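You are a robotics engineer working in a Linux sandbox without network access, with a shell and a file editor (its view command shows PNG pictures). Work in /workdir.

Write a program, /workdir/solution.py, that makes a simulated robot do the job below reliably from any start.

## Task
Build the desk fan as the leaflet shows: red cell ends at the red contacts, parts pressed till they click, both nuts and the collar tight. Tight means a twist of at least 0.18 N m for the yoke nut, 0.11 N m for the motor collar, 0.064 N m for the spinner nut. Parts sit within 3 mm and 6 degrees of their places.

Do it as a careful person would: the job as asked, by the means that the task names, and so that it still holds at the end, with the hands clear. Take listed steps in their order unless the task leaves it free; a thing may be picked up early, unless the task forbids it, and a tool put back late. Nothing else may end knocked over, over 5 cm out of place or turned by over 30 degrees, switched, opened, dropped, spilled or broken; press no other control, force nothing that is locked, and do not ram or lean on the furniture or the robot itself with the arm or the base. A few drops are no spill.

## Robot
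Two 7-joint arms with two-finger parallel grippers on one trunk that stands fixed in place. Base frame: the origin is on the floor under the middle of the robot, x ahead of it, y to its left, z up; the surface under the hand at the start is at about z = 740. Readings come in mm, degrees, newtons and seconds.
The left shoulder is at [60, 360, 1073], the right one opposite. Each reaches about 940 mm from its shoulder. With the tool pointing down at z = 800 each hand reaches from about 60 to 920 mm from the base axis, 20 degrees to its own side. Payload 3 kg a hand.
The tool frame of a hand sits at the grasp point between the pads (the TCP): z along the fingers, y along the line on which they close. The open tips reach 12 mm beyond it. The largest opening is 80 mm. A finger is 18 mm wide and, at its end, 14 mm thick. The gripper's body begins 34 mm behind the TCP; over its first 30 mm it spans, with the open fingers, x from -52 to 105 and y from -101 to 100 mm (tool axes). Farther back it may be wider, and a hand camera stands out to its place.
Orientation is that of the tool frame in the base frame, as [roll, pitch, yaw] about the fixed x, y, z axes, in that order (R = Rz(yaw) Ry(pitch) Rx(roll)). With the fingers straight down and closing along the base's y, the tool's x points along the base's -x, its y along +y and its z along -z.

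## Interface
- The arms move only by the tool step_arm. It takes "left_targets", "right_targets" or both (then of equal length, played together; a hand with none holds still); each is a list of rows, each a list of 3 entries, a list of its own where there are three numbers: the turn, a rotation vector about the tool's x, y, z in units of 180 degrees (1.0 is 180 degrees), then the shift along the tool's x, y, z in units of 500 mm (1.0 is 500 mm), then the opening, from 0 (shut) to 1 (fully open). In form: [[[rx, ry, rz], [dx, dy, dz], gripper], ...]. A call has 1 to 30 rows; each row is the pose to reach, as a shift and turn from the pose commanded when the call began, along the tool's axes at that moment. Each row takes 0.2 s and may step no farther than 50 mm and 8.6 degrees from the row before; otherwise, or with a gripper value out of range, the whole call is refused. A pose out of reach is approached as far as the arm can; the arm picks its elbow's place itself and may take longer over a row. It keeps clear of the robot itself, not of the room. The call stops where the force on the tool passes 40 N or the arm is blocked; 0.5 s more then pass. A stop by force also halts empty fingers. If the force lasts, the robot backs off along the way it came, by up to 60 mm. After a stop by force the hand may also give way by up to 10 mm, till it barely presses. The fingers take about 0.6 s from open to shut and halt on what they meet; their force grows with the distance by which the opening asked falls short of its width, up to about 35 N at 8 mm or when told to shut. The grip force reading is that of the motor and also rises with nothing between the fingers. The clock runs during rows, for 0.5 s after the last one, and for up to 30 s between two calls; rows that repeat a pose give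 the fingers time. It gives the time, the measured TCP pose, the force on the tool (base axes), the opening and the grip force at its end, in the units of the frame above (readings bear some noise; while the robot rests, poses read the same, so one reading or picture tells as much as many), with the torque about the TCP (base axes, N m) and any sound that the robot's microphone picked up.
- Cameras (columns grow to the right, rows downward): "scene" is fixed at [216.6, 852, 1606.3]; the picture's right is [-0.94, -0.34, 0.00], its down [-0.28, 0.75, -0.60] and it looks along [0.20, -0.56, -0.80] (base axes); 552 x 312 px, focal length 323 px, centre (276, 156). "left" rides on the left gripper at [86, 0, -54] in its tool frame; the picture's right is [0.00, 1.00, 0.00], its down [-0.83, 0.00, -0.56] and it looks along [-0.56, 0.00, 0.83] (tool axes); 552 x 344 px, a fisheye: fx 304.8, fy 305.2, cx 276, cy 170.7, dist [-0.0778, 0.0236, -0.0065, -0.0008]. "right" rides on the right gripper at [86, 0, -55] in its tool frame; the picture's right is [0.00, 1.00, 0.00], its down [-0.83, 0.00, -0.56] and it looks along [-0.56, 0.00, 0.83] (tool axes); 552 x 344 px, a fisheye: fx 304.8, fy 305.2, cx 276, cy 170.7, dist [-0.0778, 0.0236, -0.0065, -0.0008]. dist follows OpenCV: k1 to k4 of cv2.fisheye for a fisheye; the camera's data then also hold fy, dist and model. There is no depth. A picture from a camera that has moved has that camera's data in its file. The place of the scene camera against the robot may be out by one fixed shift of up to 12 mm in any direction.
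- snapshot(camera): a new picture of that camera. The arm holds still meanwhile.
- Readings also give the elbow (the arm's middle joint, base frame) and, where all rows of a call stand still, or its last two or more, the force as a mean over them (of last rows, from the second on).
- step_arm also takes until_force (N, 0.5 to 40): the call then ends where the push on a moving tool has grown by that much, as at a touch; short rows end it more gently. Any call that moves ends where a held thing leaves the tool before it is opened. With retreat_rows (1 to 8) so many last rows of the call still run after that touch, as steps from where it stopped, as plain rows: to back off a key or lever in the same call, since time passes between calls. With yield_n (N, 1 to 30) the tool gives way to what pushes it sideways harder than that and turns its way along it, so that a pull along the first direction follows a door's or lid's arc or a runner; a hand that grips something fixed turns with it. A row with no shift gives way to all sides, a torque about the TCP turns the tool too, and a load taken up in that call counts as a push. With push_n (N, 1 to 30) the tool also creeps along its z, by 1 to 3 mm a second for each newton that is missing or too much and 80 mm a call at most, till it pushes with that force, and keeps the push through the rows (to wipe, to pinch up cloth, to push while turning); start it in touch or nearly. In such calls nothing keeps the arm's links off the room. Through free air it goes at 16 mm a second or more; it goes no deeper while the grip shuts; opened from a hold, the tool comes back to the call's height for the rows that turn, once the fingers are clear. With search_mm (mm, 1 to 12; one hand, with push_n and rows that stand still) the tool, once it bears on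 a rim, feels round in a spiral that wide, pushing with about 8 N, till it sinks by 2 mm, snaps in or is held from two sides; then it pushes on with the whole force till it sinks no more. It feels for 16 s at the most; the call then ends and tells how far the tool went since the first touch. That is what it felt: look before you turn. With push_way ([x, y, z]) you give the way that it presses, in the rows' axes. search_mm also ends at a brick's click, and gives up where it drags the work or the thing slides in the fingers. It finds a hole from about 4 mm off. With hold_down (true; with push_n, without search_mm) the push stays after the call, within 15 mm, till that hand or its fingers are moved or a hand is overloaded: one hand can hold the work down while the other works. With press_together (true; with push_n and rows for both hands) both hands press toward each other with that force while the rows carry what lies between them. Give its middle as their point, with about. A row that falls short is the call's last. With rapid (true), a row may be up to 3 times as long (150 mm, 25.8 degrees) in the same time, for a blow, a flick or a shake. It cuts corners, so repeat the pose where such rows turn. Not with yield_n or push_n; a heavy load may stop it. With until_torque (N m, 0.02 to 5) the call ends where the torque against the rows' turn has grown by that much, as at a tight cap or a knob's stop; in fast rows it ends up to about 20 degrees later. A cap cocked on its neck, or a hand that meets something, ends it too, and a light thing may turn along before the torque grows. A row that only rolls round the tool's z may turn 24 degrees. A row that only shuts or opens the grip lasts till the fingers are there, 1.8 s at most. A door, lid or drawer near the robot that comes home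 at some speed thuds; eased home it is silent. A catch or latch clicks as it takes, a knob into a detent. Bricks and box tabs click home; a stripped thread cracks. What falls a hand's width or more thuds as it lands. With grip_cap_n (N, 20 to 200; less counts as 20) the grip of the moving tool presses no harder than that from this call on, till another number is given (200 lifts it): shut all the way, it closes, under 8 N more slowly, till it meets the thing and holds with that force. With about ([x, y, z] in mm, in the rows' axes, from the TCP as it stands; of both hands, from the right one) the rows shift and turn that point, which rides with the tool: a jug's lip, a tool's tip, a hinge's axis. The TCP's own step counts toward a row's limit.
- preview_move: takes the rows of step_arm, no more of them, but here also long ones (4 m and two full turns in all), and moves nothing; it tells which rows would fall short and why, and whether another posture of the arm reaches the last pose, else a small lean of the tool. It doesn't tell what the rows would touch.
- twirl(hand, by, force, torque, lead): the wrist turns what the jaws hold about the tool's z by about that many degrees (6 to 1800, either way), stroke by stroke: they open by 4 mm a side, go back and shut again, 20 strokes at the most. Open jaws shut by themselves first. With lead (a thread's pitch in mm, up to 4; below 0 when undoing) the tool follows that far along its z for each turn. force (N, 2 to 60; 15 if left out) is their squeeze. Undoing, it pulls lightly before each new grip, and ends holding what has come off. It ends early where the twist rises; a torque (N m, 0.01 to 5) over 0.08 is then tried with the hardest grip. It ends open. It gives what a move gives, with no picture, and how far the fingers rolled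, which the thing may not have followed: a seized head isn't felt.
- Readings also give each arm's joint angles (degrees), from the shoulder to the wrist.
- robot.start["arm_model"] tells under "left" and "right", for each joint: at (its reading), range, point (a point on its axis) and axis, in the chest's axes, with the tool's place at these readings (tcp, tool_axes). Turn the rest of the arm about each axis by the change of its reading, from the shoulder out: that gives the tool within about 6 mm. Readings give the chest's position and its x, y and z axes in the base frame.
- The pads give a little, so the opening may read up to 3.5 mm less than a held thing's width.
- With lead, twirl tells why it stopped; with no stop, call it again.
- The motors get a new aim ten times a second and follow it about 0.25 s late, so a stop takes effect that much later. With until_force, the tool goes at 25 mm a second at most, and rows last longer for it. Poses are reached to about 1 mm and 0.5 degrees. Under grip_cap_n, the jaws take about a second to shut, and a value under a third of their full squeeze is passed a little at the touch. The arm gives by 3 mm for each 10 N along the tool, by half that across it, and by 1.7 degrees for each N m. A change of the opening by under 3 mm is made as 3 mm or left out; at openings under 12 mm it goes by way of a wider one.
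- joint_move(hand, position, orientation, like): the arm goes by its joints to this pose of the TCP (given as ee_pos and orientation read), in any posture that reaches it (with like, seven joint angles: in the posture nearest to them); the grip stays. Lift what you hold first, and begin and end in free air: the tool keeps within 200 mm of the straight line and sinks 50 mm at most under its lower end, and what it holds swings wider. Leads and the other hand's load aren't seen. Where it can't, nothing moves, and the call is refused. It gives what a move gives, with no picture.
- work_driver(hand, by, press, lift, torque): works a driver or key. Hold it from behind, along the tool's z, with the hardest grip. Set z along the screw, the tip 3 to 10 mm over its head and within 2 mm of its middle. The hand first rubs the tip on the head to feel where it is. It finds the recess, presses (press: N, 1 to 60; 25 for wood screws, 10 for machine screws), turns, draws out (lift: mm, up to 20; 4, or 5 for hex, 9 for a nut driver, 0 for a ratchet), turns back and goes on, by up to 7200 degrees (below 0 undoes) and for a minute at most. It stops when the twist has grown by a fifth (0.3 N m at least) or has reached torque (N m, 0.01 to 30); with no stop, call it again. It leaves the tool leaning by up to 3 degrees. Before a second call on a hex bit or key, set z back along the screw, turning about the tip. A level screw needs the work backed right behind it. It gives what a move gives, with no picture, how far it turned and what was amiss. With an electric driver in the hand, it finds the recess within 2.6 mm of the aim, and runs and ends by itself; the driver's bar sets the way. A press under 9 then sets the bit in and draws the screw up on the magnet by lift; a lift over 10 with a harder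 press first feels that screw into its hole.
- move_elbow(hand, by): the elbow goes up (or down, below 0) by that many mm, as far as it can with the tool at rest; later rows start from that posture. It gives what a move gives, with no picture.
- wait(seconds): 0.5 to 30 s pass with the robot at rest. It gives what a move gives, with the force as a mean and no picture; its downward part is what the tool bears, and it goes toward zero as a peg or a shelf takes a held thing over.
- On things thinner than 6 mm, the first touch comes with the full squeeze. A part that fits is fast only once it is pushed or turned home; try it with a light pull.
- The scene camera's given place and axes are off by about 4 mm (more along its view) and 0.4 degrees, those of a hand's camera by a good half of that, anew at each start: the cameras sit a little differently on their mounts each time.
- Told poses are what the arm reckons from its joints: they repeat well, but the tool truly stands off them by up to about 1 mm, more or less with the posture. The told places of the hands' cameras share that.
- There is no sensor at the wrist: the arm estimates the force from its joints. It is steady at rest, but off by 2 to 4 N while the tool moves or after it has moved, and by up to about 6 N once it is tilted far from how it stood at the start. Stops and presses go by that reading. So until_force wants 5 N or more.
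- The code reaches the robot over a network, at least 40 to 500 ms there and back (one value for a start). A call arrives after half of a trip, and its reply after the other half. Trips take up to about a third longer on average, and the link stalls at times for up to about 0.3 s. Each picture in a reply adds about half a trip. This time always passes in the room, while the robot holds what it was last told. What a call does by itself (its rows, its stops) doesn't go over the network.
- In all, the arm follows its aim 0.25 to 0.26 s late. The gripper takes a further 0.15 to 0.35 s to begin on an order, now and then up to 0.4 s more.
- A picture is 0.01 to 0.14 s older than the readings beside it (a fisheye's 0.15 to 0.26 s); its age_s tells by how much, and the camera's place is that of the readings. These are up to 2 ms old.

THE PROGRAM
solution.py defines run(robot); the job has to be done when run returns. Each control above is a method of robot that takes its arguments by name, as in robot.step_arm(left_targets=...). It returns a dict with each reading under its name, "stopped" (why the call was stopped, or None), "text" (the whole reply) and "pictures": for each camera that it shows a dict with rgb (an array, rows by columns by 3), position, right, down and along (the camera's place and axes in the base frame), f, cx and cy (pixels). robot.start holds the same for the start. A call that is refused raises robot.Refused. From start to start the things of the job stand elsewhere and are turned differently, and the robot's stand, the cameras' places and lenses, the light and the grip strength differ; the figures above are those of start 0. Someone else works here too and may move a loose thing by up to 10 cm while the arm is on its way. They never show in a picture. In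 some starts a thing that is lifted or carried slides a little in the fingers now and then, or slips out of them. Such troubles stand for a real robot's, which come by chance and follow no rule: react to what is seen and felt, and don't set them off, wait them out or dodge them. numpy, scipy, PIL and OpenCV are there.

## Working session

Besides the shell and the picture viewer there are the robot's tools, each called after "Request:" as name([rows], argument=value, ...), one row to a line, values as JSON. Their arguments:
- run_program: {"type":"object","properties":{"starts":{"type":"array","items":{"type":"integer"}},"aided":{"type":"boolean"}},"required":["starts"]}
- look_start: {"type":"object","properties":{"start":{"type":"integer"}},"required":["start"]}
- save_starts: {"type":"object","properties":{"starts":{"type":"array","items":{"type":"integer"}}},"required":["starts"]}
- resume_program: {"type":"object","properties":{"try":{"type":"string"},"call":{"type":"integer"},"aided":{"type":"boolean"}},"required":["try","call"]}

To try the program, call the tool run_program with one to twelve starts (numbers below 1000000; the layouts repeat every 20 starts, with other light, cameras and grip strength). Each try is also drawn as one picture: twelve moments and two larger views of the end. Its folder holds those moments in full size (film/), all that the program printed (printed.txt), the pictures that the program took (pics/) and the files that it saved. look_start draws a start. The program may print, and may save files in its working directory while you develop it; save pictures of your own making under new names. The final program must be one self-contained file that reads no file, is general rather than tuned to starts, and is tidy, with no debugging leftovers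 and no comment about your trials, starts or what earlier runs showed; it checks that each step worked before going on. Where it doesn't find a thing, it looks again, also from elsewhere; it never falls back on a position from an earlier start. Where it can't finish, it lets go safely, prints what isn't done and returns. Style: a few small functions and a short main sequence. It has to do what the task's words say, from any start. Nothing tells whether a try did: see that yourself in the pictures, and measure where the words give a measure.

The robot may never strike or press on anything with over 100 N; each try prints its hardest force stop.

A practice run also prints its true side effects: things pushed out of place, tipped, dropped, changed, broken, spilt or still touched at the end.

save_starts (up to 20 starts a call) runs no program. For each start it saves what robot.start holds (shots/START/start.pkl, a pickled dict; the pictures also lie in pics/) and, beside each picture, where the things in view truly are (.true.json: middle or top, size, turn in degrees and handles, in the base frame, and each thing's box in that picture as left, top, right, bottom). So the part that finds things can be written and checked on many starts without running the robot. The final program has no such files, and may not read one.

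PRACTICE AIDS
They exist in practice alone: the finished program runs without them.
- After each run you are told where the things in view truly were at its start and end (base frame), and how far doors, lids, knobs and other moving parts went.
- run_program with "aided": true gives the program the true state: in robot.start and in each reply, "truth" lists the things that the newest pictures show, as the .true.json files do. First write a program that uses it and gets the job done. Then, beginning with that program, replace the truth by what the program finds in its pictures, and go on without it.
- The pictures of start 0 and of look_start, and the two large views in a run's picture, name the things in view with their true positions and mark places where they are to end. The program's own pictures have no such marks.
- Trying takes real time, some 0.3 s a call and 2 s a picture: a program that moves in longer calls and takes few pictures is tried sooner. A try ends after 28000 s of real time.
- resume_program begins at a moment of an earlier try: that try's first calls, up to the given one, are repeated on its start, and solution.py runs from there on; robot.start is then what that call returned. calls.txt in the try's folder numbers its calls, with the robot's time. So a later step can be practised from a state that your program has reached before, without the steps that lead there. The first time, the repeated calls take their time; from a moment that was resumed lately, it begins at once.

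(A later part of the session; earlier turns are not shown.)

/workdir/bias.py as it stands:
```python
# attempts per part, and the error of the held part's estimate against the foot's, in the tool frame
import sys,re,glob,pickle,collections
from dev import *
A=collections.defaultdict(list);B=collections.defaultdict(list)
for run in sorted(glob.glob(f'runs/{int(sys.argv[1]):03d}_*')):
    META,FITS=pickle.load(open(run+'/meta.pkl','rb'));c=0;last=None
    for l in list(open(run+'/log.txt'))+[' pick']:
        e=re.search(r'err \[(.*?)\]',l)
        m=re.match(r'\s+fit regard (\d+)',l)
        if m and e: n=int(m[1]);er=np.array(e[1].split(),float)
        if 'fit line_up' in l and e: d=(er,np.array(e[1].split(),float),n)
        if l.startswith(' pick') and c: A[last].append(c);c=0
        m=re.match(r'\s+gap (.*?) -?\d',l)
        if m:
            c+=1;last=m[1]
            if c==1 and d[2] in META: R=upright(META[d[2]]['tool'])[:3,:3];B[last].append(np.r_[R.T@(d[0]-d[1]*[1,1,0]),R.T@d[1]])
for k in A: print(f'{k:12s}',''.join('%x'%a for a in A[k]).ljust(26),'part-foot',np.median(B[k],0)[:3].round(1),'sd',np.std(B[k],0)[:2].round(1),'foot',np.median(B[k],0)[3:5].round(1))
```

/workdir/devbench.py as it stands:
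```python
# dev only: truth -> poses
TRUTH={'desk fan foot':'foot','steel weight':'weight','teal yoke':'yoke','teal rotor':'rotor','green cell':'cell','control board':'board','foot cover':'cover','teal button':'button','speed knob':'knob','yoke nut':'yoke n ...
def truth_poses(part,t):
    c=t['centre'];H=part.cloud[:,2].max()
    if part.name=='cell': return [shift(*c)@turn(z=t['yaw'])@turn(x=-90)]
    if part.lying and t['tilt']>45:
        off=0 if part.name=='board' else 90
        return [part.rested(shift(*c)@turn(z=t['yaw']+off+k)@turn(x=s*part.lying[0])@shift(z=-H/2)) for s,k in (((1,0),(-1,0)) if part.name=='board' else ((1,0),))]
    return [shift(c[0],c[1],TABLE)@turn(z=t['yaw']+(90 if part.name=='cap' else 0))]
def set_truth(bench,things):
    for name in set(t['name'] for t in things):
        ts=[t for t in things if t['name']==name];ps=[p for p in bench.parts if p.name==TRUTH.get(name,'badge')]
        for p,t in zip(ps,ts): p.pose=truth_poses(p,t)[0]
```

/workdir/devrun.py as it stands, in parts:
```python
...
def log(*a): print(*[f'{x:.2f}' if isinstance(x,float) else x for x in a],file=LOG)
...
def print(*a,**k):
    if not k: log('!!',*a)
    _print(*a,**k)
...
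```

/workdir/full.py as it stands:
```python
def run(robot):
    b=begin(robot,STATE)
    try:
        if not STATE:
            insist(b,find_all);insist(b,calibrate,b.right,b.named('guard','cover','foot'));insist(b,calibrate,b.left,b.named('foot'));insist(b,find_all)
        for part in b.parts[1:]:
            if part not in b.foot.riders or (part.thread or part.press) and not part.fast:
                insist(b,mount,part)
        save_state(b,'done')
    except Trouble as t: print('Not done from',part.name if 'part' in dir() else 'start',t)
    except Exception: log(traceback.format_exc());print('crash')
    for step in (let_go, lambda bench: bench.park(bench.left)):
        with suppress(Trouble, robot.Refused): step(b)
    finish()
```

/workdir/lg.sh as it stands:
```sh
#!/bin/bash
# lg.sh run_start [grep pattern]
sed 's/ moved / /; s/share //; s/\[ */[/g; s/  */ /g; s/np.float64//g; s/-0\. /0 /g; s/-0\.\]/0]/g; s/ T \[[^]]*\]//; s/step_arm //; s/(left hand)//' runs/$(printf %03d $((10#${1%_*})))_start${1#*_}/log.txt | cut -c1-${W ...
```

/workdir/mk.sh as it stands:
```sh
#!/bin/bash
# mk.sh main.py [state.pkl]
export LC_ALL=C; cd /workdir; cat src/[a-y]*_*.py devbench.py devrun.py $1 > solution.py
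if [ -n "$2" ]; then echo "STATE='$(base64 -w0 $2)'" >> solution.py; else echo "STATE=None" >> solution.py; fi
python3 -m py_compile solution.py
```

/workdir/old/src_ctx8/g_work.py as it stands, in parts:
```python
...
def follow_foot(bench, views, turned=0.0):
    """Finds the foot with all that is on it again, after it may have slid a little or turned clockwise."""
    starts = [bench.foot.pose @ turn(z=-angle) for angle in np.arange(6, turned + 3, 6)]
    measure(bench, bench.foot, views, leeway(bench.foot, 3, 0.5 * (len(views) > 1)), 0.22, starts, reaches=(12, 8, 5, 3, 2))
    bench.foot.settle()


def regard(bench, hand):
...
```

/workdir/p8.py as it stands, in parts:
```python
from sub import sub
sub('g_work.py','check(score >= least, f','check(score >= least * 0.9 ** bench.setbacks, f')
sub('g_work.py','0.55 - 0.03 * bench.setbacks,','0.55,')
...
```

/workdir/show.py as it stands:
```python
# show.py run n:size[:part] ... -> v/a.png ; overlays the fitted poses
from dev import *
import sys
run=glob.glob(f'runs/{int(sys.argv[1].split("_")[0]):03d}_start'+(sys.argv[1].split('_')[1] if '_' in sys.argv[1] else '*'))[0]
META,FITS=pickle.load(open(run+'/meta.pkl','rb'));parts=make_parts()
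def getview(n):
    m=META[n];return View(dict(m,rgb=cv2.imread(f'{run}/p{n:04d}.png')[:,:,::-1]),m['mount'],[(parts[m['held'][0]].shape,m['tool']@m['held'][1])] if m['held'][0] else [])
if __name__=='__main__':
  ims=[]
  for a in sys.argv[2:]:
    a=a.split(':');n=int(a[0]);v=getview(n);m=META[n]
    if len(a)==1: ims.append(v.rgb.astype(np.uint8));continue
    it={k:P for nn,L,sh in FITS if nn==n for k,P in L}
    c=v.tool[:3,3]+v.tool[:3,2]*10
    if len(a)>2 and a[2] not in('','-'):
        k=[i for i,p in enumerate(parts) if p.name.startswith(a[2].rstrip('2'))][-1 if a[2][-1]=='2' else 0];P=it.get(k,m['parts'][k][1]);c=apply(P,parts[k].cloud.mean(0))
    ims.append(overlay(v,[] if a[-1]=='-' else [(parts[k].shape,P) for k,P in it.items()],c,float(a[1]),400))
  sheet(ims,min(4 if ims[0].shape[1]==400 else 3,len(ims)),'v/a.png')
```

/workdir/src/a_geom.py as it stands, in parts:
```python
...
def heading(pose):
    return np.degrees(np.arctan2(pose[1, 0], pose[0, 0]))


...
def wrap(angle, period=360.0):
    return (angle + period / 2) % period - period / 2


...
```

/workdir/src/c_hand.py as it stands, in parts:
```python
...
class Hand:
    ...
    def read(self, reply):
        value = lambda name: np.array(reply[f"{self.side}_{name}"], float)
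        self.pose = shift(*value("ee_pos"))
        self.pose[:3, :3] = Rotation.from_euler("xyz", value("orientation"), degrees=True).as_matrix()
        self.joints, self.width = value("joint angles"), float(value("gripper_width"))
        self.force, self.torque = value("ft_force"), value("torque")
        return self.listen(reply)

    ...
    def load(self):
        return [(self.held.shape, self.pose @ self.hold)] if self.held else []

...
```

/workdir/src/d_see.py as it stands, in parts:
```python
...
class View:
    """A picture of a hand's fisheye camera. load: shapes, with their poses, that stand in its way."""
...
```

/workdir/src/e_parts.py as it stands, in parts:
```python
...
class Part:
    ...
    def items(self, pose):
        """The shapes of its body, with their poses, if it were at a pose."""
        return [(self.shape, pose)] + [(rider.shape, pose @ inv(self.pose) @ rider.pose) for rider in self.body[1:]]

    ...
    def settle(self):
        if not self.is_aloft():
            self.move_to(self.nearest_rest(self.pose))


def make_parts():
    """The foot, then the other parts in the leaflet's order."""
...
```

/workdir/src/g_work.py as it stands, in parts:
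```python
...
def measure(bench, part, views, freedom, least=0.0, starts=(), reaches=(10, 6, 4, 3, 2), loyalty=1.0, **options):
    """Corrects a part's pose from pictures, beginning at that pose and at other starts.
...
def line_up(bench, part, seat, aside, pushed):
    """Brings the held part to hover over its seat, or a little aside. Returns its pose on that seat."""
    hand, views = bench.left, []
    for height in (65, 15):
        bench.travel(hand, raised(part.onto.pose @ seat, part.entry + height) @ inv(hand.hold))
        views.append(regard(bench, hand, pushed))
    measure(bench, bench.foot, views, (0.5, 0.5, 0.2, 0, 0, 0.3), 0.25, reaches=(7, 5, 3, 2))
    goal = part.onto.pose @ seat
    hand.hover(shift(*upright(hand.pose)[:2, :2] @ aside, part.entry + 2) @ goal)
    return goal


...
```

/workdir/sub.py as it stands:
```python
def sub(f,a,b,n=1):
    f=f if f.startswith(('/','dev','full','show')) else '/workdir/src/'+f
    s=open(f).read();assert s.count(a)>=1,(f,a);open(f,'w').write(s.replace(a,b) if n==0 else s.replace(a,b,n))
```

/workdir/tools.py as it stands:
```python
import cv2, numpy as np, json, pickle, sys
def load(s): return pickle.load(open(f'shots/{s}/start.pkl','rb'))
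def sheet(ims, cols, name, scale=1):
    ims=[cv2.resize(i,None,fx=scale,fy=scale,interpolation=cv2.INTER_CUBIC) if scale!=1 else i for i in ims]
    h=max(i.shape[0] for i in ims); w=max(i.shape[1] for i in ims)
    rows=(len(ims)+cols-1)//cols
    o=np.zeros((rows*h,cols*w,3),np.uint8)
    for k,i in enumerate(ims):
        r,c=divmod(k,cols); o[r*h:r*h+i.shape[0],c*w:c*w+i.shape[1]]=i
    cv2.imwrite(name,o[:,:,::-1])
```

```bash
cd /workdir && W=130 ./lg.sh 041_106 | awk '/state before yoke call/{f=1} /state before yoke nut/{f=0} f' | grep -E "gap|line_up|pick yoke|state|!!|seat" | head -40; W=130 ./lg.sh 041_107 | awk '/state before drum/{f=1} /state before cap/{f=0} f' | grep -E "gap|pick drum|state|!!|seat|regard" | head -60
```

```text
== state before yoke call 376 t 814.60
 pick yoke left tilt 0 0 stage 0 home
 fit line_up 390 foot 7 0.80 [0.1 0.3 0 ] [0. 0. 0] z+0.0 err [1.1 0.1 0.4] y-0.9
 gap yoke 13.74 [-6.9 0.7] 7.31 [-0.6 0.8 0.4] 0
 fit line_up 401 foot 7 0.77 [0 -0.1 0.1] [0. 0. 0.1] z-0.0 err [1.1 0. 0.4] y-0.8
 gap yoke 9.42 [-1.6 0.2] 2.36 [0.5 -0.6 -1.1] 0
 fit line_up 411 foot 7 0.82 [-0.7 0.2 0 ] [0. 0. 0.1] z+0.0 err [1.4 0.2 0.4] y-0.7
 gap yoke 10.00 [-2.5 0.3] 2.74 [1.1 -1.2 -0.4] 0
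 fit line_up 423 foot 7 0.78 [-1.7 0. -0.1] [0. 0. -0.2] z+0.1 err [1.7 0.2 0.3] y-0.9
 gap yoke 13.19 [-5.1 0.4] 5.32 [-1.1 -0.7 -0.5] 0
 fit line_up 437 foot 7 0.78 [-0.5 0.1 -0.1] [0 0. 0.1] z+0.2 err [2.1 0.3 0.2] y-0.7
 gap yoke 10.06 [-1.9 -0.4] 1.97 [0.2 0.2 -0.8] 0
 fit line_up 448 foot 7 0.85 [-0.6 0.2 -0.1] [0 0. 0.2] z+0.3 err [1.5 0.6 0.1] y-0.6
 gap yoke 11.29 [-4.5 -0.2] 4.97 [0. -0.7 -1.2] 0
 fit line_up 459 foot 7 0.42 [-2.1 -0.1 -0.4] [0 0. 0] z+0.7 err [3.4 0.5 -0.3] y-0.6
 gap yoke 5.15 [-1.5 0.2] 2.90 [-2.2 -1.1 2.5] 0
 fit line_up 471 foot 7 0.89 [-0.9 0. -0.1] [0 0. 0.] z+0.8 err [2.5 0.5 -0.4] y-0.6
 gap yoke 11.80 [-4.7 -0.7] 3.52 [-0.5 -0.5 -2.1] 0
!! Setback: the yoke does not go in
== state before yoke call 520 t 1039.10
 pick yoke left tilt 0 0 stage 0 home
 fit line_up 538 foot 7 0.76 [0.2 0.3 0. ] [0. 0. 0.2] z-0.0 err [0.8 0.6 0.4] y-0.1
 gap yoke 1.64 [-1. -0.5] 0.71 [1. 0.2 1.9] 0
 seat yoke [-0.2 -0.1 0.7] 0.00
== state before drum call 748 t 1529.50
 pick drum left tilt 0 0 stage 0 home
 fit regard 762 drum 0.53 [0.1 0.7 0.2] [-0.1 1.1 0.1] err [-0.1 -0.5 0.3] y-2.0 tilt1
 fit regard 764 drum 0.58 [0 0.4 -0.5] [-0.1 -0.1 0 ] err [-0.1 0.2 -0.1] y-2.0 tilt1
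 fit regard 771 drum 0.59 [0.1 0.1 -0.7] [0.1 0.3 0. ] err [-0.1 -0.4 0.4] y-1.8 tilt1
 gap drum 23.65 [-1.3 -0.3] 0.69 [-0.3 -1.4 2.8] 0
 fit regard 773 drum 0.56 [-0.1 0.2 0.5] [-0.1 0.4 -0.1] err [-0.8 0 0.3] y-1.6 tilt1
 fit regard 775 drum 0.60 [0. 0.1 0. ] [0 0. 0.] err [-0.2 -0.1 -0.4] y-1.7 tilt1
 fit regard 784 drum 0.51 [-0.1 0 -0.2] [0.1 -0.7 -0.1] err [0.5 0.2 -0.2] y-1.6 tilt1
 gap drum 23.15 [0.8 -1. ] 0.77 [-1.2 0.3 1.2] 0
 fit regard 786 drum 0.58 [0.1 0 1. ] [0 0.8 0.1] err [0.3 -0.4 -0.5] y-1.9 tilt1
 fit regard 788 drum 0.60 [0.1 0 0 ] [0.1 0 0.1] err [-0.4 -0.4 -0.4] y-2.6 tilt1
 fit regard 792 drum 0.50 [0.1 0. -0.4] [0.1 -0.2 0.1] err [0.5 0.4 -0.4] y-2.7
 gap drum 22.91 [-0.1 -0.5] 0.39 [0.3 0.2 0.9] 0
 fit regard 794 drum 0.61 [0. -0.1 0.4] [0 0.5 0. ] err [-0.2 -0.3 0. ] y-2.7 tilt1
 fit regard 796 drum 0.62 [-0.1 -0.1 -0.2] [0. -0.1 -0.1] err [-0.4 0 0.4] y-2.1 tilt1
 fit regard 803 drum 0.58 [0. 0 -0.1] [0.1 -0.1 0. ] err [-0.2 -0.4 -0.3] y-1.8
 gap drum 23.02 [1. -0.1] 0.23 [-2. 0.7 1.2] 0
 fit regard 805 drum 0.60 [0 0.1 0.5] [0 0.2 0 ] err [-0.9 -0.3 0 ] y-2.3 tilt1
 fit regard 807 drum 0.62 [-0.1 0.2 -0.2] [0 0. -0.1] err [-0.4 -0.4 -0.4] y-2.1 tilt1
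 fit regard 813 drum 0.57 [0 0 -0.4] [0.1 -0.3 0 ] err [0.5 0.4 -0.1] y-2.1
 gap drum 23.23 [0.8 -1.4] 0.32 [-0.6 0. 1.8] 0
 fit regard 815 drum 0.59 [0. 0 0.6] [0 0.5 0. ] err [0.3 0.2 -0.5] y-1.7 tilt1
 fit regard 817 drum 0.63 [0. 0 0] [0. -0.1 0.1] err [-0.7 -0.3 -0.1] y-1.8 tilt1
 fit regard 825 drum 0.61 [0 0 -0.3] [0. -0.3 -0.1] err [-0.3 -0.1 -0.3] y-1.8
 gap drum 23.12 [0.9 -1.2] 0.36 [-0.1 0.7 1.9] 0
 fit regard 827 drum 0.61 [0 0.1 0.2] [0 0.3 0 ] err [0.1 0.1 0.1] y-2.4 tilt1
 fit regard 829 drum 0.60 [0. -0.2 -0.2] [0. 0. 0.] err [0.1 -0.5 -0.2] y-2.4 tilt1
 fit regard 836 drum 0.54 [0. 0. -0.7] [0.1 -0.2 0. ] err [0.2 0.4 -0.2] y-2.5
 gap drum 23.25 [1.5 -1.6] 0.39 [0.1 -0.5 2.3] 0
 fit regard 838 drum 0.58 [0 -0.1 0.9] [-0.1 0.4 0 ] err [-0.6 -0.2 -0.8] y-2.6 tilt1
 fit regard 840 drum 0.62 [0. 0 0.1] [0 0.1 0. ] err [-0.2 -0.3 -0.6] y-2.7 tilt1
 fit regard 848 drum 0.58 [0. 0.1 -0.6] [0.1 -0.3 0. ] err [-0.6 0.4 -0.3] y-1.7
 gap drum 23.19 [-0.3 -0.2] 0.31 [-0.8 -0.1 1.8] 0
!! Setback: the drum does not go in
== state before drum call 885 t 1710.90
 pick drum left tilt 0 0 stage 0 home
 fit regard 903 drum 0.63 [0 0 0.7] [-0.1 0. 0. ] err [0.1 0.1 -0.7] y0.2 tilt1
 fit regard 905 drum 0.68 [0. 0. -0.3] [0 -0.1 0. ] err [0.1 -0.5 -0.1] y0.2 tilt1
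 fit regard 910 drum 0.66 [0 0.1 -0.3] [0. 0. 0] err [0 0.3 -0.3] y0.1
 gap drum 0.87 [0.1 -0.6] 0.31 [-1. 1. 5.5] 0
```

```bash
cd /workdir && cat tt.py; for s in 101 102 105 106 107; do W=100 ./lg.sh 041_$s | awk '/state before yoke nut/{f=1} /state before drum/{f=0} f' | grep height | tail -n 4 | tr '\n' ' '; echo; done
```

```text
import sys,glob,re
for f in sorted(glob.glob(f'runs/{int(sys.argv[1]):03d}_*/log.txt')):
    cur=None;rows={};
    for l in open(f):
        m=re.match(r'== state before (.*) call',l)
        if m: cur=m[1]
        m=re.match(r'\s+height (\S+) (\S+)',l)
        if m: h,t=float(m[1]),float(m[2])
        m=re.search(r"truth \[\('foot', \[.*?\], (\S+), \d+\)(?:, \('[a-z ]+', \[(.*?)\], (\S+),)?",l)
        if m and cur in('yoke nut','collar','spinner nut') and 'h' in dir(): rows.setdefault(cur,[]).append((t,h,float(m[1])))
    for k,R in rows.items():
        j=next((i for i in range(1,len(R)) if abs((R[i][2]-R[i-1][2]+180)%360-180)>3.5),len(R)-1)
        print(f.split('start')[1][:3].strip('/'),k,'n',len(R),'|',' '.join(f'{t:.2f}:{h:.1f}:{(y-R[i-1+max(j-2,0)][2]+180)%360-180:.0f}' for i,(t,h,y) in enumerate(R[max(j-2,0):j+4])),'| end',R[-1][:2])
 height 0.45 5.99 -0.02 0  height 0.33 6.07 0.06 0  height 0.29 6.14 4.84 1  height 0.50 6.21 23.21 2 
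 height -0.29 6.07 0.17 0  height -0.20 6.14 2.33 0  height -0.51 6.21 18.43 1  height -0.51 6.28 17.66 2 
 height -0.64 5.99 -0.11 0  height -0.54 6.07 0.42 0  height -0.22 6.14 13.25 1  height -0.16 6.21 12.55 2 
 height 0.63 5.99 0.16 0  height 0.31 6.07 0.04 0  height 0.50 6.14 0.78 1  height -0.09 6.21 23.42 2 
 height 0.52 5.99 0.02 0  height 0.39 6.07 0.09 0  height 0.36 6.14 8.58 1  height 0.49 6.21 13.06 2 
```

```bash
cd /workdir && W=130 ./lg.sh 041_107 "fit (inspect|pick) [0-9]* drum"; for r in 039 040 041; do for d in runs/${r}_*; do grep -E "fit regard [0-9]* drum" $d/log.txt | head -n 2 | tail -n 1 | grep -oE " y-?[0-9.]+" | tr -d '\n'; done; echo; done; python3 show.py 041_107 750:230:drum 752:230:drum 754:230:drum 759:230:drum 762:230:drum 764:230:drum 771:230:drum 905:230:drum
```

```text
 fit inspect 750 drum 0.73 [0.2 0.3 0 ] [0. 0. 0.1] err [-0.1 -0.5 0.9] y0.3
 fit inspect 750 drum 0.86 [0.2 -0.1 -1.1] [0 0. 0] z+1.1 err [0.1 -0.6 -0.2] y0.3
 fit pick 754 drum 0.64 [0.3 0.3 0 ] [0 0 -0.3] err [0.4 -0.3 0.9] y-0.1
 fit pick 754 drum 0.58 [-0.2 -0.1 -0.9] [0 0. 0.1] z+0.9 err [0.2 -0.4 0 ] y0.1
 fit pick 759 drum 0.39 [-0.3 -0.1 -0.1] [0 0. 1.4] z+0.9 err [-2. 0.3 -1. ] y-1.3
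 fit inspect 891 drum 0.80 [0.1 0.1 0 ] [0 0. 0.] err [-0.3 0. 0. ] y0.2
 fit inspect 891 drum 0.85 [0.1 0 -0.5] [0 0. 0] z+1.3 err [-0.2 0 -0.4] y0.2
 fit pick 895 drum 0.60 [-0.4 -0.1 0 ] [0 0 -0.3] err [-0.6 -0.1 0.9] y-0.1
 fit pick 895 drum 0.67 [0.4 0 -1. ] [0. 0 0.2] z+1.0 err [-0.3 -0.1 -0.1] y0.0
 fit pick 900 drum 0.71 [0 0.5 -0.1] [0 0 0.5] z+0.9 err [0.2 -0.1 -1. ] y-0.5
 y0.2 y-0.4 y-0.0 y-0.3 y0.3 y-0.2 y-0.4
 y0.1 y0.2 y-0.1 y-0.2 y-0.8 y0.0
 y-0.4 y-0.7 y-0.5 y0.3 y-0.8 y-0.4 y-2.0
```

View /workdir/v/a.png

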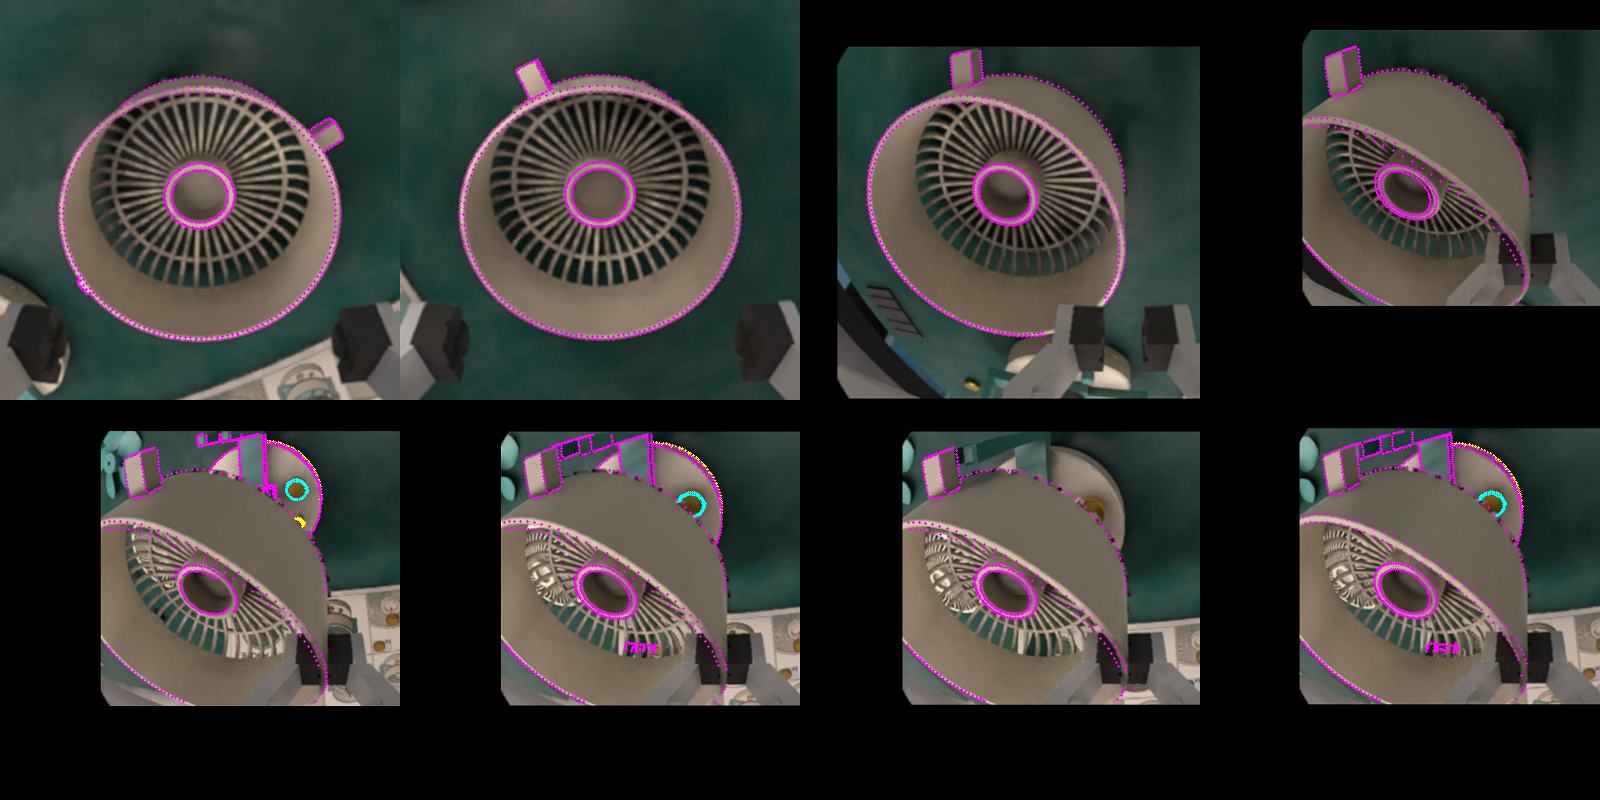

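```bash
cd /workdir && export OMP_NUM_THREADS=1 && cat > t2.py <<'E'
from dev import *
import re
exec(open('devbench.py').read())
class B:
    setbacks=0
    def things(s,but=()): return [p for p in s.parts if p not in but and p is not s.p and p.pose is not None]
for d in sorted(glob.glob('runs/04[01]_*')):
    M,F=pickle.load(open(d+'/meta.pkl','rb'));out=[]
    for l in open(d+'/log.txt'):
        m=re.match(r'\s+fit regard (\d+) (%s) +share'%sys.argv[1],l)
        if m and len(out)<9:
            n=int(m[1]);b=B();b.parts=parts=make_parts()
            for p,(nm,P,r) in zip(parts,M[n]['parts']): p.pose=P
            k,P=[L for nn,L,sh in F if nn==n][0][0];p=b.p=parts[k];p.pose=P
            t=[t for t in M[n]['truth'] if TRUTH.get(t['name'])==p.name]
            if not t: continue
            v=View(dict(M[n],rgb=cv2.imread(f'{d}/p{n:04d}.png')[:,:,::-1]),M[n]['mount'])
            e0=wrap(heading(p.pose)-t[0]['yaw'],180);measure(b,p,[v],(0,0,0,0,0,2),reaches=(10,6,4,2));out.append(f"{e0:.1f}>{wrap(heading(p.pose)-t[0]['yaw'],180):.1f}")
    print(d[5:],' '.join(out))
E
python3 t2.py drum
```

```text
040_start92 0.1>0.2 0.1>0.2 0.1>-0.0
040_start93 0.3>0.0 0.2>0.1 0.3>0.3
040_start94 -0.2>-0.0 -0.1>-0.1 -0.2>-0.0
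040_start95 -0.3>-0.3 -0.2>-0.3 0.3>0.2
040_start97 -0.6>-0.7 -0.8>-0.8 -0.8>-0.8
040_start99 -0.5>-0.6 0.0>0.0 -0.6>-0.5
041_start100 0.1>-0.2 -0.4>-0.8 0.7>0.4
041_start101 -0.7>-0.5 -0.7>-0.5 -0.3>0.1
041_start102 -0.4>-0.6 -0.5>-0.4 -0.6>0.6
041_start103 
041_start104 0.3>0.4 0.3>0.3 0.3>0.4
041_start105 -0.8>-0.5 -0.8>-0.5 -0.6>-0.2
041_start106 -0.4>-0.6 -0.4>-0.5 -1.3>-1.3
041_start107 -2.0>-2.1 -2.0>-2.0 -1.8>-1.5 -1.6>-1.7 -1.7>-1.7 -1.6>0.2 -1.9>-0.2 -2.6>-0.9 -2.7>-0.6
```

```bash
cd /workdir && export OMP_NUM_THREADS=1 && sed -i 's/(0,0,0,0,0,2),reaches=(10,6,4,2))/(0,0,0,0,0,1),starts=[p.pose@turn(z=a) for a in(-3,-2,-1,1,2,3)],reaches=(4,3,2))/' t2.py && python3 t2.py drum
```

```text
040_start92 0.1>0.2 0.1>0.2 0.1>-0.1
040_start93 0.3>0.0 0.2>0.1 0.3>0.1
040_start94 -0.2>-0.0 -0.1>-0.2 -0.2>0.0
040_start95 -0.3>-0.3 -0.2>-0.3 0.3>0.2
040_start97 -0.6>-0.7 -0.8>-0.7 -0.8>-0.8
040_start99 -0.5>-0.6 0.0>0.0 -0.6>-0.5
041_start100 0.1>-0.3 -0.4>-0.9 0.7>0.5
041_start101 -0.7>-0.4 -0.7>-0.5 -0.3>-0.2
041_start102 -0.4>-0.6 -0.5>-0.4 -0.6>0.6
041_start103 
041_start104 0.3>0.4 0.3>0.3 0.3>0.4
041_start105 -0.8>-0.5 -0.8>-0.5 -0.6>-0.2
041_start106 -0.4>-0.6 -0.4>-0.5 -1.3>-1.3
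041_start107 -2.0>-2.1 -2.0>-2.1 -1.8>-1.6 -1.6>-1.7 -1.7>-1.7 -1.6>0.2 -1.9>-0.2 -2.6>-0.9 -2.7>-0.6
```

```bash
cd /workdir && python3 - <<'E'
from sub import sub
sub('g_work.py','''    measure(bench, bench.foot, views, (0.5, 0.5, 0.2, 0, 0, 0.3), 0.25, reaches=(7, 5, 3, 2))
''','''    bench.foot.settle()
    measure(bench, bench.foot, views, (0.5, 0.5, 0.2, 0, 0, 0.3), 0.25, reaches=(7, 5, 3, 2))
''')
E
./mk.sh full.py
```

```text
(no output)
```

Request:
run_program(starts=[108,109,110,111,112,113,114,115], aided=true)

```text
start 108: the program ran to its end; ended at 2444 s after 1265 calls; force stops 0; side effects: none; picture: runs/043_start108/film.png
truly, at the start (base frame, mm): desk fan foot middle [661.0, 115.0, 769.0], turned -64.0 degrees; steel weight middle [483.0, 551.0, 750.0], turned -30.0 degrees; teal yoke middle [758.0, 567.0, 789.0], turned -46.0 degrees; teal rotor middle [443.0, -56.0, 752.0], turned -100.0 degrees; green cell middle [481.0, 211.0, 754.0], turned -97.0 degrees; green cell middle [475.0, 168.0, 754.0], turned -97.0 degrees; control board middle [395.0, 63.0, 746.0], turned -44.0 degrees; foot cover middle [469.0, 362.0, 755.0], turned -93.0 degrees; teal button middle [548.0, -101.0, 745.0], turned 72.0 degrees; speed knob middle [541.0, 75.0, 746.0], turned 108.0 degrees; yoke nut middle [555.0, -203.0, 749.0], turned -177.0 degrees; fan drum middle [668.0, 362.0, 774.0], turned -88.0 degrees; pivot cap middle [630.0, -312.0, 747.0], turned 84.0 degrees; pivot cap middle [504.0, -297.0, 747.0], turned 103.0 degrees; fan motor middle [831.0, -173.0, 756.0], turned -125.0 degrees; motor collar middle [666.0, -240.0, 750.0], turned 98.0 degrees
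truly, at the end (base frame, mm): teal yoke middle [650.0, 115.0, 819.0], turned -158.0 degrees; teal rotor middle [653.0, 114.0, 855.0], turned -107.0 degrees; foot cover middle [650.0, 115.0, 767.0], turned -157.0 degrees; fan drum middle [650.0, 115.0, 840.0], turned 22.0 degrees; pivot cap middle [574.0, 85.0, 866.0], turned -158.0 degrees; pivot cap middle [726.0, 146.0, 866.0], turned -158.0 degrees; motor collar middle [650.0, 115.0, 830.0], turned 15.0 degrees; fan guard middle [650.0, 115.0, 882.0], turned -98.0 degrees; hub cap middle [650.0, 115.0, 893.0], turned -79.0 degrees
Setback: the drum is not where it should be

start 109: the program ran to its end; ended at 2489 s after 1278 calls; force stops 0; side effects: none; picture: runs/043_start109/film.png
truly, at the start (base frame, mm): desk fan foot middle [517.0, 248.0, 769.0], turned 174.0 degrees; steel weight middle [354.0, 576.0, 750.0], turned -66.0 degrees; teal yoke middle [419.0, 659.0, 789.0], turned 177.0 degrees; teal rotor middle [386.0, 34.0, 752.0], turned -90.0 degrees; green cell middle [344.0, 326.0, 754.0], turned -91.0 degrees; green cell middle [343.0, 282.0, 754.0], turned -91.0 degrees; control board middle [310.0, 194.0, 746.0], turned 32.0 degrees; foot cover middle [377.0, 448.0, 755.0], turned -101.0 degrees; teal button middle [431.0, 138.0, 745.0], turned 74.0 degrees; speed knob middle [364.0, -174.0, 746.0], turned -61.0 degrees; yoke nut middle [398.0, -109.0, 749.0], turned -88.0 degrees; fan drum middle [569.0, 441.0, 774.0], turned -89.0 degrees; pivot cap middle [663.0, -26.0, 747.0], turned 158.0 degrees; pivot cap middle [379.0, 200.0, 747.0], turned 7.0 degrees; fan motor middle [549.0, -206.0, 756.0], turned 62.0 degrees; motor collar middle [597.0, -100.0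, 750.0], turned -124.0 degrees
truly, at the end (base frame, mm): teal yoke middle [524.0, 257.0, 819.0], turned 81.0 degrees; teal rotor middle [527.0, 256.0, 855.0], turned -99.0 degrees; foot cover middle [523.0, 258.0, 767.0], turned 82.0 degrees; fan drum middle [524.0, 257.0, 840.0], turned -99.0 degrees; pivot cap middle [536.0, 338.0, 866.0], turned -99.0 degrees; pivot cap middle [511.0, 176.0, 866.0], turned 81.0 degrees; motor collar middle [524.0, 257.0, 830.0], turned -163.0 degrees; fan guard middle [524.0, 257.0, 882.0], turned 19.0 degrees; hub cap middle [524.0, 257.0, 893.0], turned 115.0 degrees; cell cradle middle [340.0, -880.0, 744.0], turned -90.0 degrees
Setback: it found no way there; nothing moved

start 110: the program ran to its end; ended at 2679 s after 1316 calls; force stops 0; side effects: none; picture: runs/043_start110/film.png
truly, at the start (base frame, mm): desk fan foot middle [461.0, 177.0, 769.0], turned -106.0 degrees; steel weight middle [281.0, 523.0, 750.0], turned -80.0 degrees; teal yoke middle [462.0, 635.0, 789.0], turned 158.0 degrees; teal rotor middle [288.0, -4.0, 752.0], turned 95.0 degrees; green cell middle [293.0, 268.0, 754.0], turned -87.0 degrees; green cell middle [295.0, 224.0, 754.0], turned -87.0 degrees; control board middle [302.0, 136.0, 746.0], turned -73.0 degrees; foot cover middle [297.0, 393.0, 755.0], turned -106.0 degrees; teal button middle [600.0, 274.0, 745.0], turned -53.0 degrees; speed knob middle [587.0, 181.0, 746.0], turned 61.0 degrees; yoke nut middle [307.0, -114.0, 749.0], turned -52.0 degrees; fan drum middle [517.0, 390.0, 774.0], turned 173.0 degrees; pivot cap middle [509.0, -319.0, 747.0], turned -46.0 degrees; pivot cap middle [676.0, -60.0, 747.0], turned 56.0 degrees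; fan motor middle [394.0, -206.0, 756.0], turned 139.0 degrees; motor collar middle [493.0, -174.0, 750.0], turned -88.0 degrees
truly, at the end (base frame, mm): desk fan foot middle [465.0, 179.0, 769.0], turned 165.0 degrees; teal yoke middle [466.0, 178.0, 819.0], turned -14.0 degrees; teal rotor middle [462.0, 177.0, 855.0], turned 111.0 degrees; foot cover middle [465.0, 179.0, 767.0], turned 165.0 degrees; fan drum middle [466.0, 178.0, 840.0], turned -14.0 degrees; pivot cap middle [386.0, 199.0, 866.0], turned -14.0 degrees; pivot cap middle [545.0, 158.0, 866.0], turned 166.0 degrees; motor collar middle [466.0, 178.0, 830.0], turned -103.0 degrees; fan guard middle [466.0, 178.0, 882.0], turned -79.0 degrees; hub cap middle [466.0, 178.0, 894.0], turned 79.0 degrees; cell cradle middle [290.0, -930.0, 744.0], turned -90.0 degrees
Setback: the drum is not where it should be

start 111: the program ran to its end; ended at 2401 s after 1274 calls; force stops 0; side effects: none; picture: runs/043_start111/film.png
truly, at the start (base frame, mm): desk fan foot middle [416.0, 151.0, 769.0], turned -77.0 degrees; steel weight middle [529.0, 469.0, 750.0], turned 80.0 degrees; teal yoke middle [372.0, 568.0, 789.0], turned 47.0 degrees; teal rotor middle [334.0, -28.0, 752.0], turned -94.0 degrees; green cell middle [251.0, 169.0, 754.0], turned -93.0 degrees; green cell middle [249.0, 125.0, 754.0], turned -93.0 degrees; control board middle [237.0, 29.0, 746.0], turned 74.0 degrees; foot cover middle [309.0, 366.0, 755.0], turned -10.0 degrees; teal button middle [529.0, 105.0, 745.0], turned 78.0 degrees; speed knob middle [346.0, -251.0, 746.0], turned -38.0 degrees; yoke nut middle [359.0, -192.0, 749.0], turned 151.0 degrees; fan drum middle [494.0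, 338.0, 774.0], turned -93.0 degrees; pivot cap middle [236.0, -53.0, 747.0], turned 43.0 degrees; pivot cap middle [500.0, -365.0, 747.0], turned 177.0 degrees; fan motor middle [261.0, -342.0, 756.0], turned -153.0 degrees; motor collar middle [503.0, -202.0, 750.0], turned -93.0 degrees
truly, at the end (base frame, mm): teal yoke middle [406.0, 164.0, 819.0], turned -148.0 degrees; teal rotor middle [410.0, 165.0, 855.0], turned -77.0 degrees; foot cover middle [407.0, 164.0, 767.0], turned -148.0 degrees; fan drum middle [406.0, 164.0, 840.0], turned -148.0 degrees; pivot cap middle [476.0, 208.0, 866.0], turned 32.0 degrees; pivot cap middle [337.0, 120.0, 866.0], turned -148.0 degrees; motor collar middle [406.0, 164.0, 830.0], turned 180.0 degrees; fan guard middle [406.0, 164.0, 882.0], turned -41.0 degrees; hub cap middle [406.0, 164.0, 893.0], turned -148.0 degrees

start 112: the program ran to its end; ended at 3328 s after 1721 calls; force stops 0; side effects: none; picture: runs/043_start112/film.png
truly, at the start (base frame, mm): desk fan foot middle [503.0, 230.0, 769.0], turned -86.0 degrees; steel weight middle [346.0, 638.0, 750.0], turned -43.0 degrees; teal yoke middle [596.0, 677.0, 789.0], turned -94.0 degrees; teal rotor middle [369.0, 47.0, 752.0], turned -97.0 degrees; green cell middle [319.0, 323.0, 754.0], turned -103.0 degrees; green cell middle [309.0, 281.0, 754.0], turned -103.0 degrees; control board middle [349.0, -208.0, 746.0], turned -14.0 degrees; foot cover middle [367.0, 498.0, 755.0], turned -114.0 degrees; teal button middle [441.0, 347.0, 745.0], turned -170.0 degrees; speed knob middle [364.0, 196.0, 746.0], turned -90.0 degrees; yoke nut middle [433.0, -76.0, 749.0], turned -86.0 degrees; fan drum middle [567.0,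 439.0, 774.0], turned 100.0 degrees; pivot cap middle [421.0, -133.0, 747.0], turned 64.0 degrees; pivot cap middle [640.0, -127.0, 747.0], turned -178.0 degrees; fan motor middle [713.0, -126.0, 756.0], turned -25.0 degrees; motor collar middle [543.0, -58.0, 750.0], turned -108.0 degrees
truly, at the end (base frame, mm): desk fan foot middle [519.0, 257.0, 769.0], turned 155.0 degrees; teal yoke middle [519.0, 257.0, 819.0], turned 155.0 degrees; teal rotor middle [523.0, 256.0, 855.0], turned -106.0 degrees; foot cover middle [519.0, 257.0, 767.0], turned 155.0 degrees; fan drum middle [519.0, 257.0, 840.0], turned -25.0 degrees; pivot cap middle [445.0, 291.0, 866.0], turned 155.0 degrees; pivot cap middle [594.0, 222.0, 866.0], turned -25.0 degrees; motor collar middle [519.0, 257.0, 830.0], turned -132.0 degrees; fan guard middle [519.0, 257.0, 882.0], turned -67.0 degrees; hub cap middle [520.0, 257.0, 894.0], turned 88.0 degrees; cell cradle middle [340.0, -880.0, 744.0], turned -90.0 degrees
Setback: the board slipped out of the fingers
Setback: the fingers met something on their way to the button
Setback: the yoke does not go in
Setback: the drum does not go in
Setback: the motor slipped out of the fingers
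Setback: the motor slipped out of the fingers

start 113: the program ran to its end; ended at 2458 s after 1240 calls; force stops 0; side effects: none; picture: runs/043_start113/film.png
truly, at the start (base frame, mm): desk fan foot middle [594.0, 274.0, 769.0], turned -99.0 degrees; steel weight middle [577.0, 728.0, 750.0], turned 133.0 degrees; teal yoke middle [558.0, 639.0, 789.0], turned 9.0 degrees; teal rotor middle [428.0, 85.0, 752.0], turned -90.0 degrees; green cell middle [359.0, 294.0, 754.0], turned -95.0 degrees; green cell middle [355.0, 251.0, 754.0], turned -95.0 degrees; control board middle [335.0, 152.0, 746.0], turned -76.0 degrees; foot cover middle [390.0, 507.0, 755.0], turned -94.0 degrees; teal button middle [485.0, 244.0, 745.0], turned -95.0 degrees; speed knob middle [397.0, -95.0, 746.0], turned 14.0 degrees; yoke nut middle [478.0, -89.0, 749.0], turned -147.0 degrees; fan drum middle [590.0, 479.0, 774.0], turned -98.0 degrees; pivot cap middle [421.0, -23.0, 747.0], turned 94.0 degrees; pivot cap middle [406.0, -187.0, 747.0], turned 86.0 degrees; fan motor middle [675.0, -86.0, 756.0], turned 21.0 degrees; motor collar middle [562.0, -109.0, 750.0], turned 87.0 degrees
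truly, at the end (base frame, mm): teal yoke middle [608.0, 276.0, 819.0], turned 133.0 degrees; teal rotor middle [611.0, 276.0, 855.0], turned -92.0 degrees; foot cover middle [607.0, 276.0, 767.0], turned 132.0 degrees; fan drum middle [608.0, 276.0, 840.0], turned -47.0 degrees; pivot cap middle [552.0, 336.0, 866.0], turned -46.0 degrees; pivot cap middle [663.0, 216.0, 866.0], turned -46.0 degrees; motor collar middle [608.0, 276.0, 830.0], turned 55.0 degrees; fan guard middle [608.0, 276.0, 882.0], turned -127.0 degrees; hub cap middle [608.0, 276.0, 893.0], turned 152.0 degrees; cell cradle middle [390.0, -830.0, 744.0], turned -90.0 degrees

start 114: the program ran to its end; ended at 2495 s after 1277 calls; force stops 0; side effects: none; picture: runs/043_start114/film.png
truly, at the start (base frame, mm): desk fan foot middle [609.0, 132.0, 769.0], turned -92.0 degrees; steel weight middle [487.0, 511.0, 750.0], turned 30.0 degrees; teal yoke middle [605.0, 576.0, 789.0], turned -100.0 degrees; teal rotor middle [490.0, -52.0, 752.0], turned -89.0 degrees; green cell middle [449.0, 187.0, 754.0], turned -86.0 degrees; green cell middle [453.0, 143.0, 754.0], turned -86.0 degrees; control board middle [437.0, 60.0, 746.0], turned -50.0 degrees; foot cover middle [466.0, 377.0, 755.0], turned 167.0 degrees; teal button middle [518.0, 241.0, 745.0], turned -152.0 degrees; speed knob middle [394.0, 229.0, 746.0], turned -87.0 degrees; yoke nut middle [515.0, -199.0, 749.0], turned -92.0 degrees; fan drum middle [667.0, 335.0, 774.0], turned -3.0 degrees; pivot cap middle [707.0, -276.0, 747.0], turned 178.0 degrees; pivot cap middle [772.0, -222.0, 747.0], turned -136.0 degrees; fan motor middle [448.0, -208.0, 756.0], turned -72.0 degrees; motor collar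 middle [597.0, -204.0, 750.0], turned -93.0 degrees
truly, at the end (base frame, mm): desk fan foot middle [624.0, 140.0, 769.0], turned -170.0 degrees; teal yoke middle [624.0, 140.0, 819.0], turned -170.0 degrees; teal rotor middle [627.0, 139.0, 855.0], turned -94.0 degrees; foot cover middle [624.0, 140.0, 767.0], turned -171.0 degrees; speed knob middle [598.0, 181.0, 777.0], turned 179.0 degrees; fan drum middle [624.0, 140.0, 840.0], turned -170.0 degrees; pivot cap middle [705.0, 155.0, 866.0], turned 10.0 degrees; pivot cap middle [543.0, 126.0, 866.0], turned 10.0 degrees; motor collar middle [624.0, 140.0, 830.0], turned -83.0 degrees; fan guard middle [624.0, 140.0, 882.0], turned -79.0 degrees; hub cap middle [624.0, 140.0, 894.0], turned -128.0 degrees
Setback: the button is not where it should be

start 115: the program ran to its end; ended at 3198 s after 1344 calls; force stops 0; side effects: none; picture: runs/043_start115/film.png
truly, at the start (base frame, mm): desk fan foot middle [458.0, 132.0, 769.0], turned 133.0 degrees; steel weight middle [279.0, 443.0, 750.0], turned -61.0 degrees; teal yoke middle [334.0, 576.0, 789.0], turned 105.0 degrees; teal rotor middle [314.0, -73.0, 752.0], turned -107.0 degrees; green cell middle [306.0, 225.0, 754.0], turned -85.0 degrees; green cell middle [309.0, 181.0, 754.0], turned -85.0 degrees; control board middle [239.0, 49.0, 746.0], turned 78.0 degrees; foot cover middle [320.0, 335.0, 755.0], turned -90.0 degrees; teal button middle [244.0, 124.0, 745.0], turned -139.0 degrees; speed knob middle [289.0, 66.0, 746.0], turned 105.0 degrees; yoke nut middle [368.0, -200.0, 749.0], turned -96.0 degrees; fan drum middle [542.0, 561.0, 774.0], turned -123.0 degrees; pivot cap middle [719.0, -67.0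, 747.0], turned 143.0 degrees; pivot cap middle [602.0, -118.0, 747.0], turned 94.0 degrees; fan motor middle [599.0, -262.0, 756.0], turned 114.0 degrees; motor collar middle [469.0, -188.0, 750.0], turned -76.0 degrees
truly, at the end (base frame, mm): desk fan foot middle [460.0, 131.0, 769.0], turned 49.0 degrees; teal yoke middle [460.0, 131.0, 819.0], turned -132.0 degrees; teal rotor middle [463.0, 130.0, 855.0], turned -103.0 degrees; foot cover middle [460.0, 131.0, 767.0], turned 48.0 degrees; fan drum middle [460.0, 131.0, 840.0], turned 48.0 degrees; pivot cap middle [515.0, 192.0, 866.0], turned -132.0 degrees; pivot cap middle [405.0, 70.0, 866.0], turned -132.0 degrees; motor collar middle [460.0, 131.0, 830.0], turned -104.0 degrees; fan guard middle [460.0, 131.0, 882.0], turned -76.0 degrees; hub cap middle [460.0, 131.0, 893.0], turned 164.0 degrees
Setback: the yoke slipped out of the fingers
```

```bash
cd /workdir && cat > hs.sh <<'E'
#!/bin/bash
# hs.sh RUN: last strokes of each nut
for d in runs/$1_*; do echo -n "${d#*start} "; python3 - $d <<'P'
import sys,re
cur=None;R={};tz=0
for l in open(sys.argv[1]+'/log.txt'):
    m=re.match(r'== state before (.*) call',l)
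    if m: cur=m[1]
    m=re.match(r'\s+stroke \d+ \S+ Tz (\S+) (\S+)',l)
    if m: tz=float(m[2])
    m=re.match(r'\s+height (\S+) (\S+) (\S+) (\S+)',l)
    if m: R.setdefault(cur,[]).append(f'{m[2]}:{float(m[3]):.0f}°{tz:+.2f}'+f' h{float(m[1]):.1f}'*0)
print(' | '.join(k[:3]+' '+' '.join(v[-3:]) for k,v in R.items()))
P
done
E
chmod +x hs.sh; ./hs.sh 043; python3 bias.py 043; grep -c snap runs/043_*/log.txt | tr '\n' ' '; W=150 ./lg.sh 043_109 | grep -B6 "no way"; W=150 ./lg.sh 043_112 | grep -B8 "met something"
```

```text
108 yok 5.99:-0°+0.08 6.07:0°+0.39 6.14:20°+0.42 | col 3.00:0°+0.27 3.07:25°+0.22 3.14:20°+0.29 | spi 6.14:0°+0.08 6.22:23°+0.39 6.29:7°+0.10
109 yok 6.07:0°+0.29 6.14:9°+0.50 6.21:10°+0.47 | col 2.92:-0°-0.04 3.00:1°+0.42 3.07:25°+0.23 | spi 6.00:1°+0.06 6.07:21°+0.35 6.14:24°+0.23
110 yok 6.07:1°+0.17 6.14:5°+0.54 6.21:14°+0.49 | col 3.00:-0°+0.00 3.07:24°+0.29 3.14:26°+0.45 | spi 6.00:0°+0.06 6.07:18°+0.20 6.14:0°+0.42
111 yok 6.07:1°+0.33 6.14:6°+0.44 6.21:18°+0.49 | col 2.92:-1°+0.01 3.00:1°+0.44 3.07:26°+0.46 | spi 6.07:0°+0.00 6.14:18°+0.32 6.22:2°+0.32
112 yok 6.07:0°+0.22 6.14:1°+0.43 6.21:22°+0.52 | col 3.00:-0°+0.17 3.07:25°+0.34 3.14:25°+0.43 | spi 6.00:1°+0.00 6.07:23°+0.35 6.14:25°+0.22
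113 yok 6.21:1°+0.21 6.28:21°+0.23 6.36:24°+0.48 | col 3.00:-0°+0.13 3.07:26°+0.26 3.14:25°+0.22 | spi 6.00:-0°+0.24 6.07:19°+0.32 6.14:2°+0.40
114 yok 6.07:0°+0.10 6.14:13°+0.35 6.21:8°+0.41 | col 3.00:-0°+0.16 3.07:24°+0.56 3.14:24°+0.33 | spi 6.00:-0°+0.19 6.07:11°+0.42 6.14:0°+0.35
115 yok 6.07:0°+0.32 6.14:5°+0.35 6.21:16°+0.45 | col 3.00:0°+0.18 3.07:19°+0.42 3.14:20°+0.36 | spi 6.00:1°+0.14 6.07:20°+0.28 6.14:1°+0.30
board        11111111                   part-foot [ 0.  -0.2  0.6] sd [0.7 0.4] foot [0.3 0.1]
cell         1111111111121111           part-foot [ 0.2 -0.2  0.5] sd [0.6 0.6] foot [-0.2 -0.2]
weight       11111111                   part-foot [-0.4 -0.1  0.4] sd [0.6 0.2] foot [ 0.1 -0.3]
cover        11111111                   part-foot [-0.1 -0.2  0.2] sd [0.6 0.5] foot [ 0.5 -0.2]
button       11111111                   part-foot [-0.2 -0.   0.3] sd [0.6 0.5] foot [ 0.6 -0.1]
knob         11111111                   part-foot [-0.2 -0.   0. ] sd [0.6 0.3] foot [-0.2 -0.4]
yoke         211182121                  part-foot [0.  0.2 1.5] sd [1.1 0.5] foot [-0.5 -0.6]
yoke nut     11111111                   part-foot [ 0.3 -0.3  0. ] sd [0.4 0.5] foot [-0.3 -0.3]
drum         111181111                  part-foot [-0.1  0.   1. ] sd [0.4 0.5] foot [-0.3 -0.4]
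cap          1111111111111111           part-foot [ 0.3 -0.4  1. ] sd [0.8 0.5] foot [-0.2  0.2]
motor        11111331                   part-foot [ 0.6  0.1 -0.1] sd [0.5 0.5] foot [-0.5 -0.1]
collar       11111111                   part-foot [ 0.9 -0.3  0.2] sd [0.6 0.6] foot [-0.4  0.2]
rotor        11111111                   part-foot [ 0.8 -3.3  0.2] sd [0.9 2.3] foot [-0.8  0. ]
spinner nut  11111111                   part-foot [ 0.6 -0.2  0. ] sd [0.6 1.2] foot [-0.9 -0. ]
guard        11111111                   part-foot [ 0.4 -0.1  0.4] sd [0.6 1. ] foot [-0.6 -0.2]
badge        11111111                   part-foot [0.5 0.  0.4] sd [0.7 1. ] foot [-0.9 -0.1]
runs/043_start108/log.txt:12 runs/043_start109/log.txt:12 runs/043_start110/log.txt:12 runs/043_start111/log.txt:12 runs/043_start112/log.txt:12 runs/043_start113/log.txt:12 runs/043_start114/log.txt:12 runs/043_start115/log.txt:12  fit inspect 848 motor 0.57 [0.3 -0.5 -1.2] [0 0. 1.3] z+1.2 err [0.3 1. -1. ] tilt90
 pick motor left tilt 45 -33 stage 1 [418. -106.]
 fit pick 854 motor 0.66 [-0.1 -0.2 0 ] [0. 0 0.4] err [0. 0.9 0.3] tilt90
 fit pick 854 motor 0.56 [-0.2 -0.1 -0.9] [0. 0 0] z+0.9 err [-0.1 0.7 -0.6] tilt90
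 fit pick 859 motor 0.62 [-0.2 0 0 ] [0 0. 0.4] z+0.8 err [0.2 0.8 -0.5] tilt90
 width 31.30
!! Setback: it found no way there; nothing moved
 # 331 {'heard': 'snap'}
 pressed cover 0.73 [-7.4 2.5 25.6] 1
 fit follow_foot 336 foot 5 0.80 [0.2 -0.1 -0.2] [0. 0 0.1] z+0.3 err [-0.5 0.8 0.1] y0.3
== state before button call 338 t 658.60
 fit inspect 340 button 0.65 [-0.3 -0.6 0 ] [0 0 0] err [-0.9 0 -0.1]
 fit inspect 340 button 0.65 [0. 0 0.] [0 0 0.] z-0.0 err [-0.8 0 -0.1]
 pick button left tilt 0 0 stage 0 home
 fit pick 344 button 0.59 [-0.1 -0.1 0. ] [0 0 0.] err [-1. -0.1 -0.1]
!! Setback: the fingers met something on their way to the button
```

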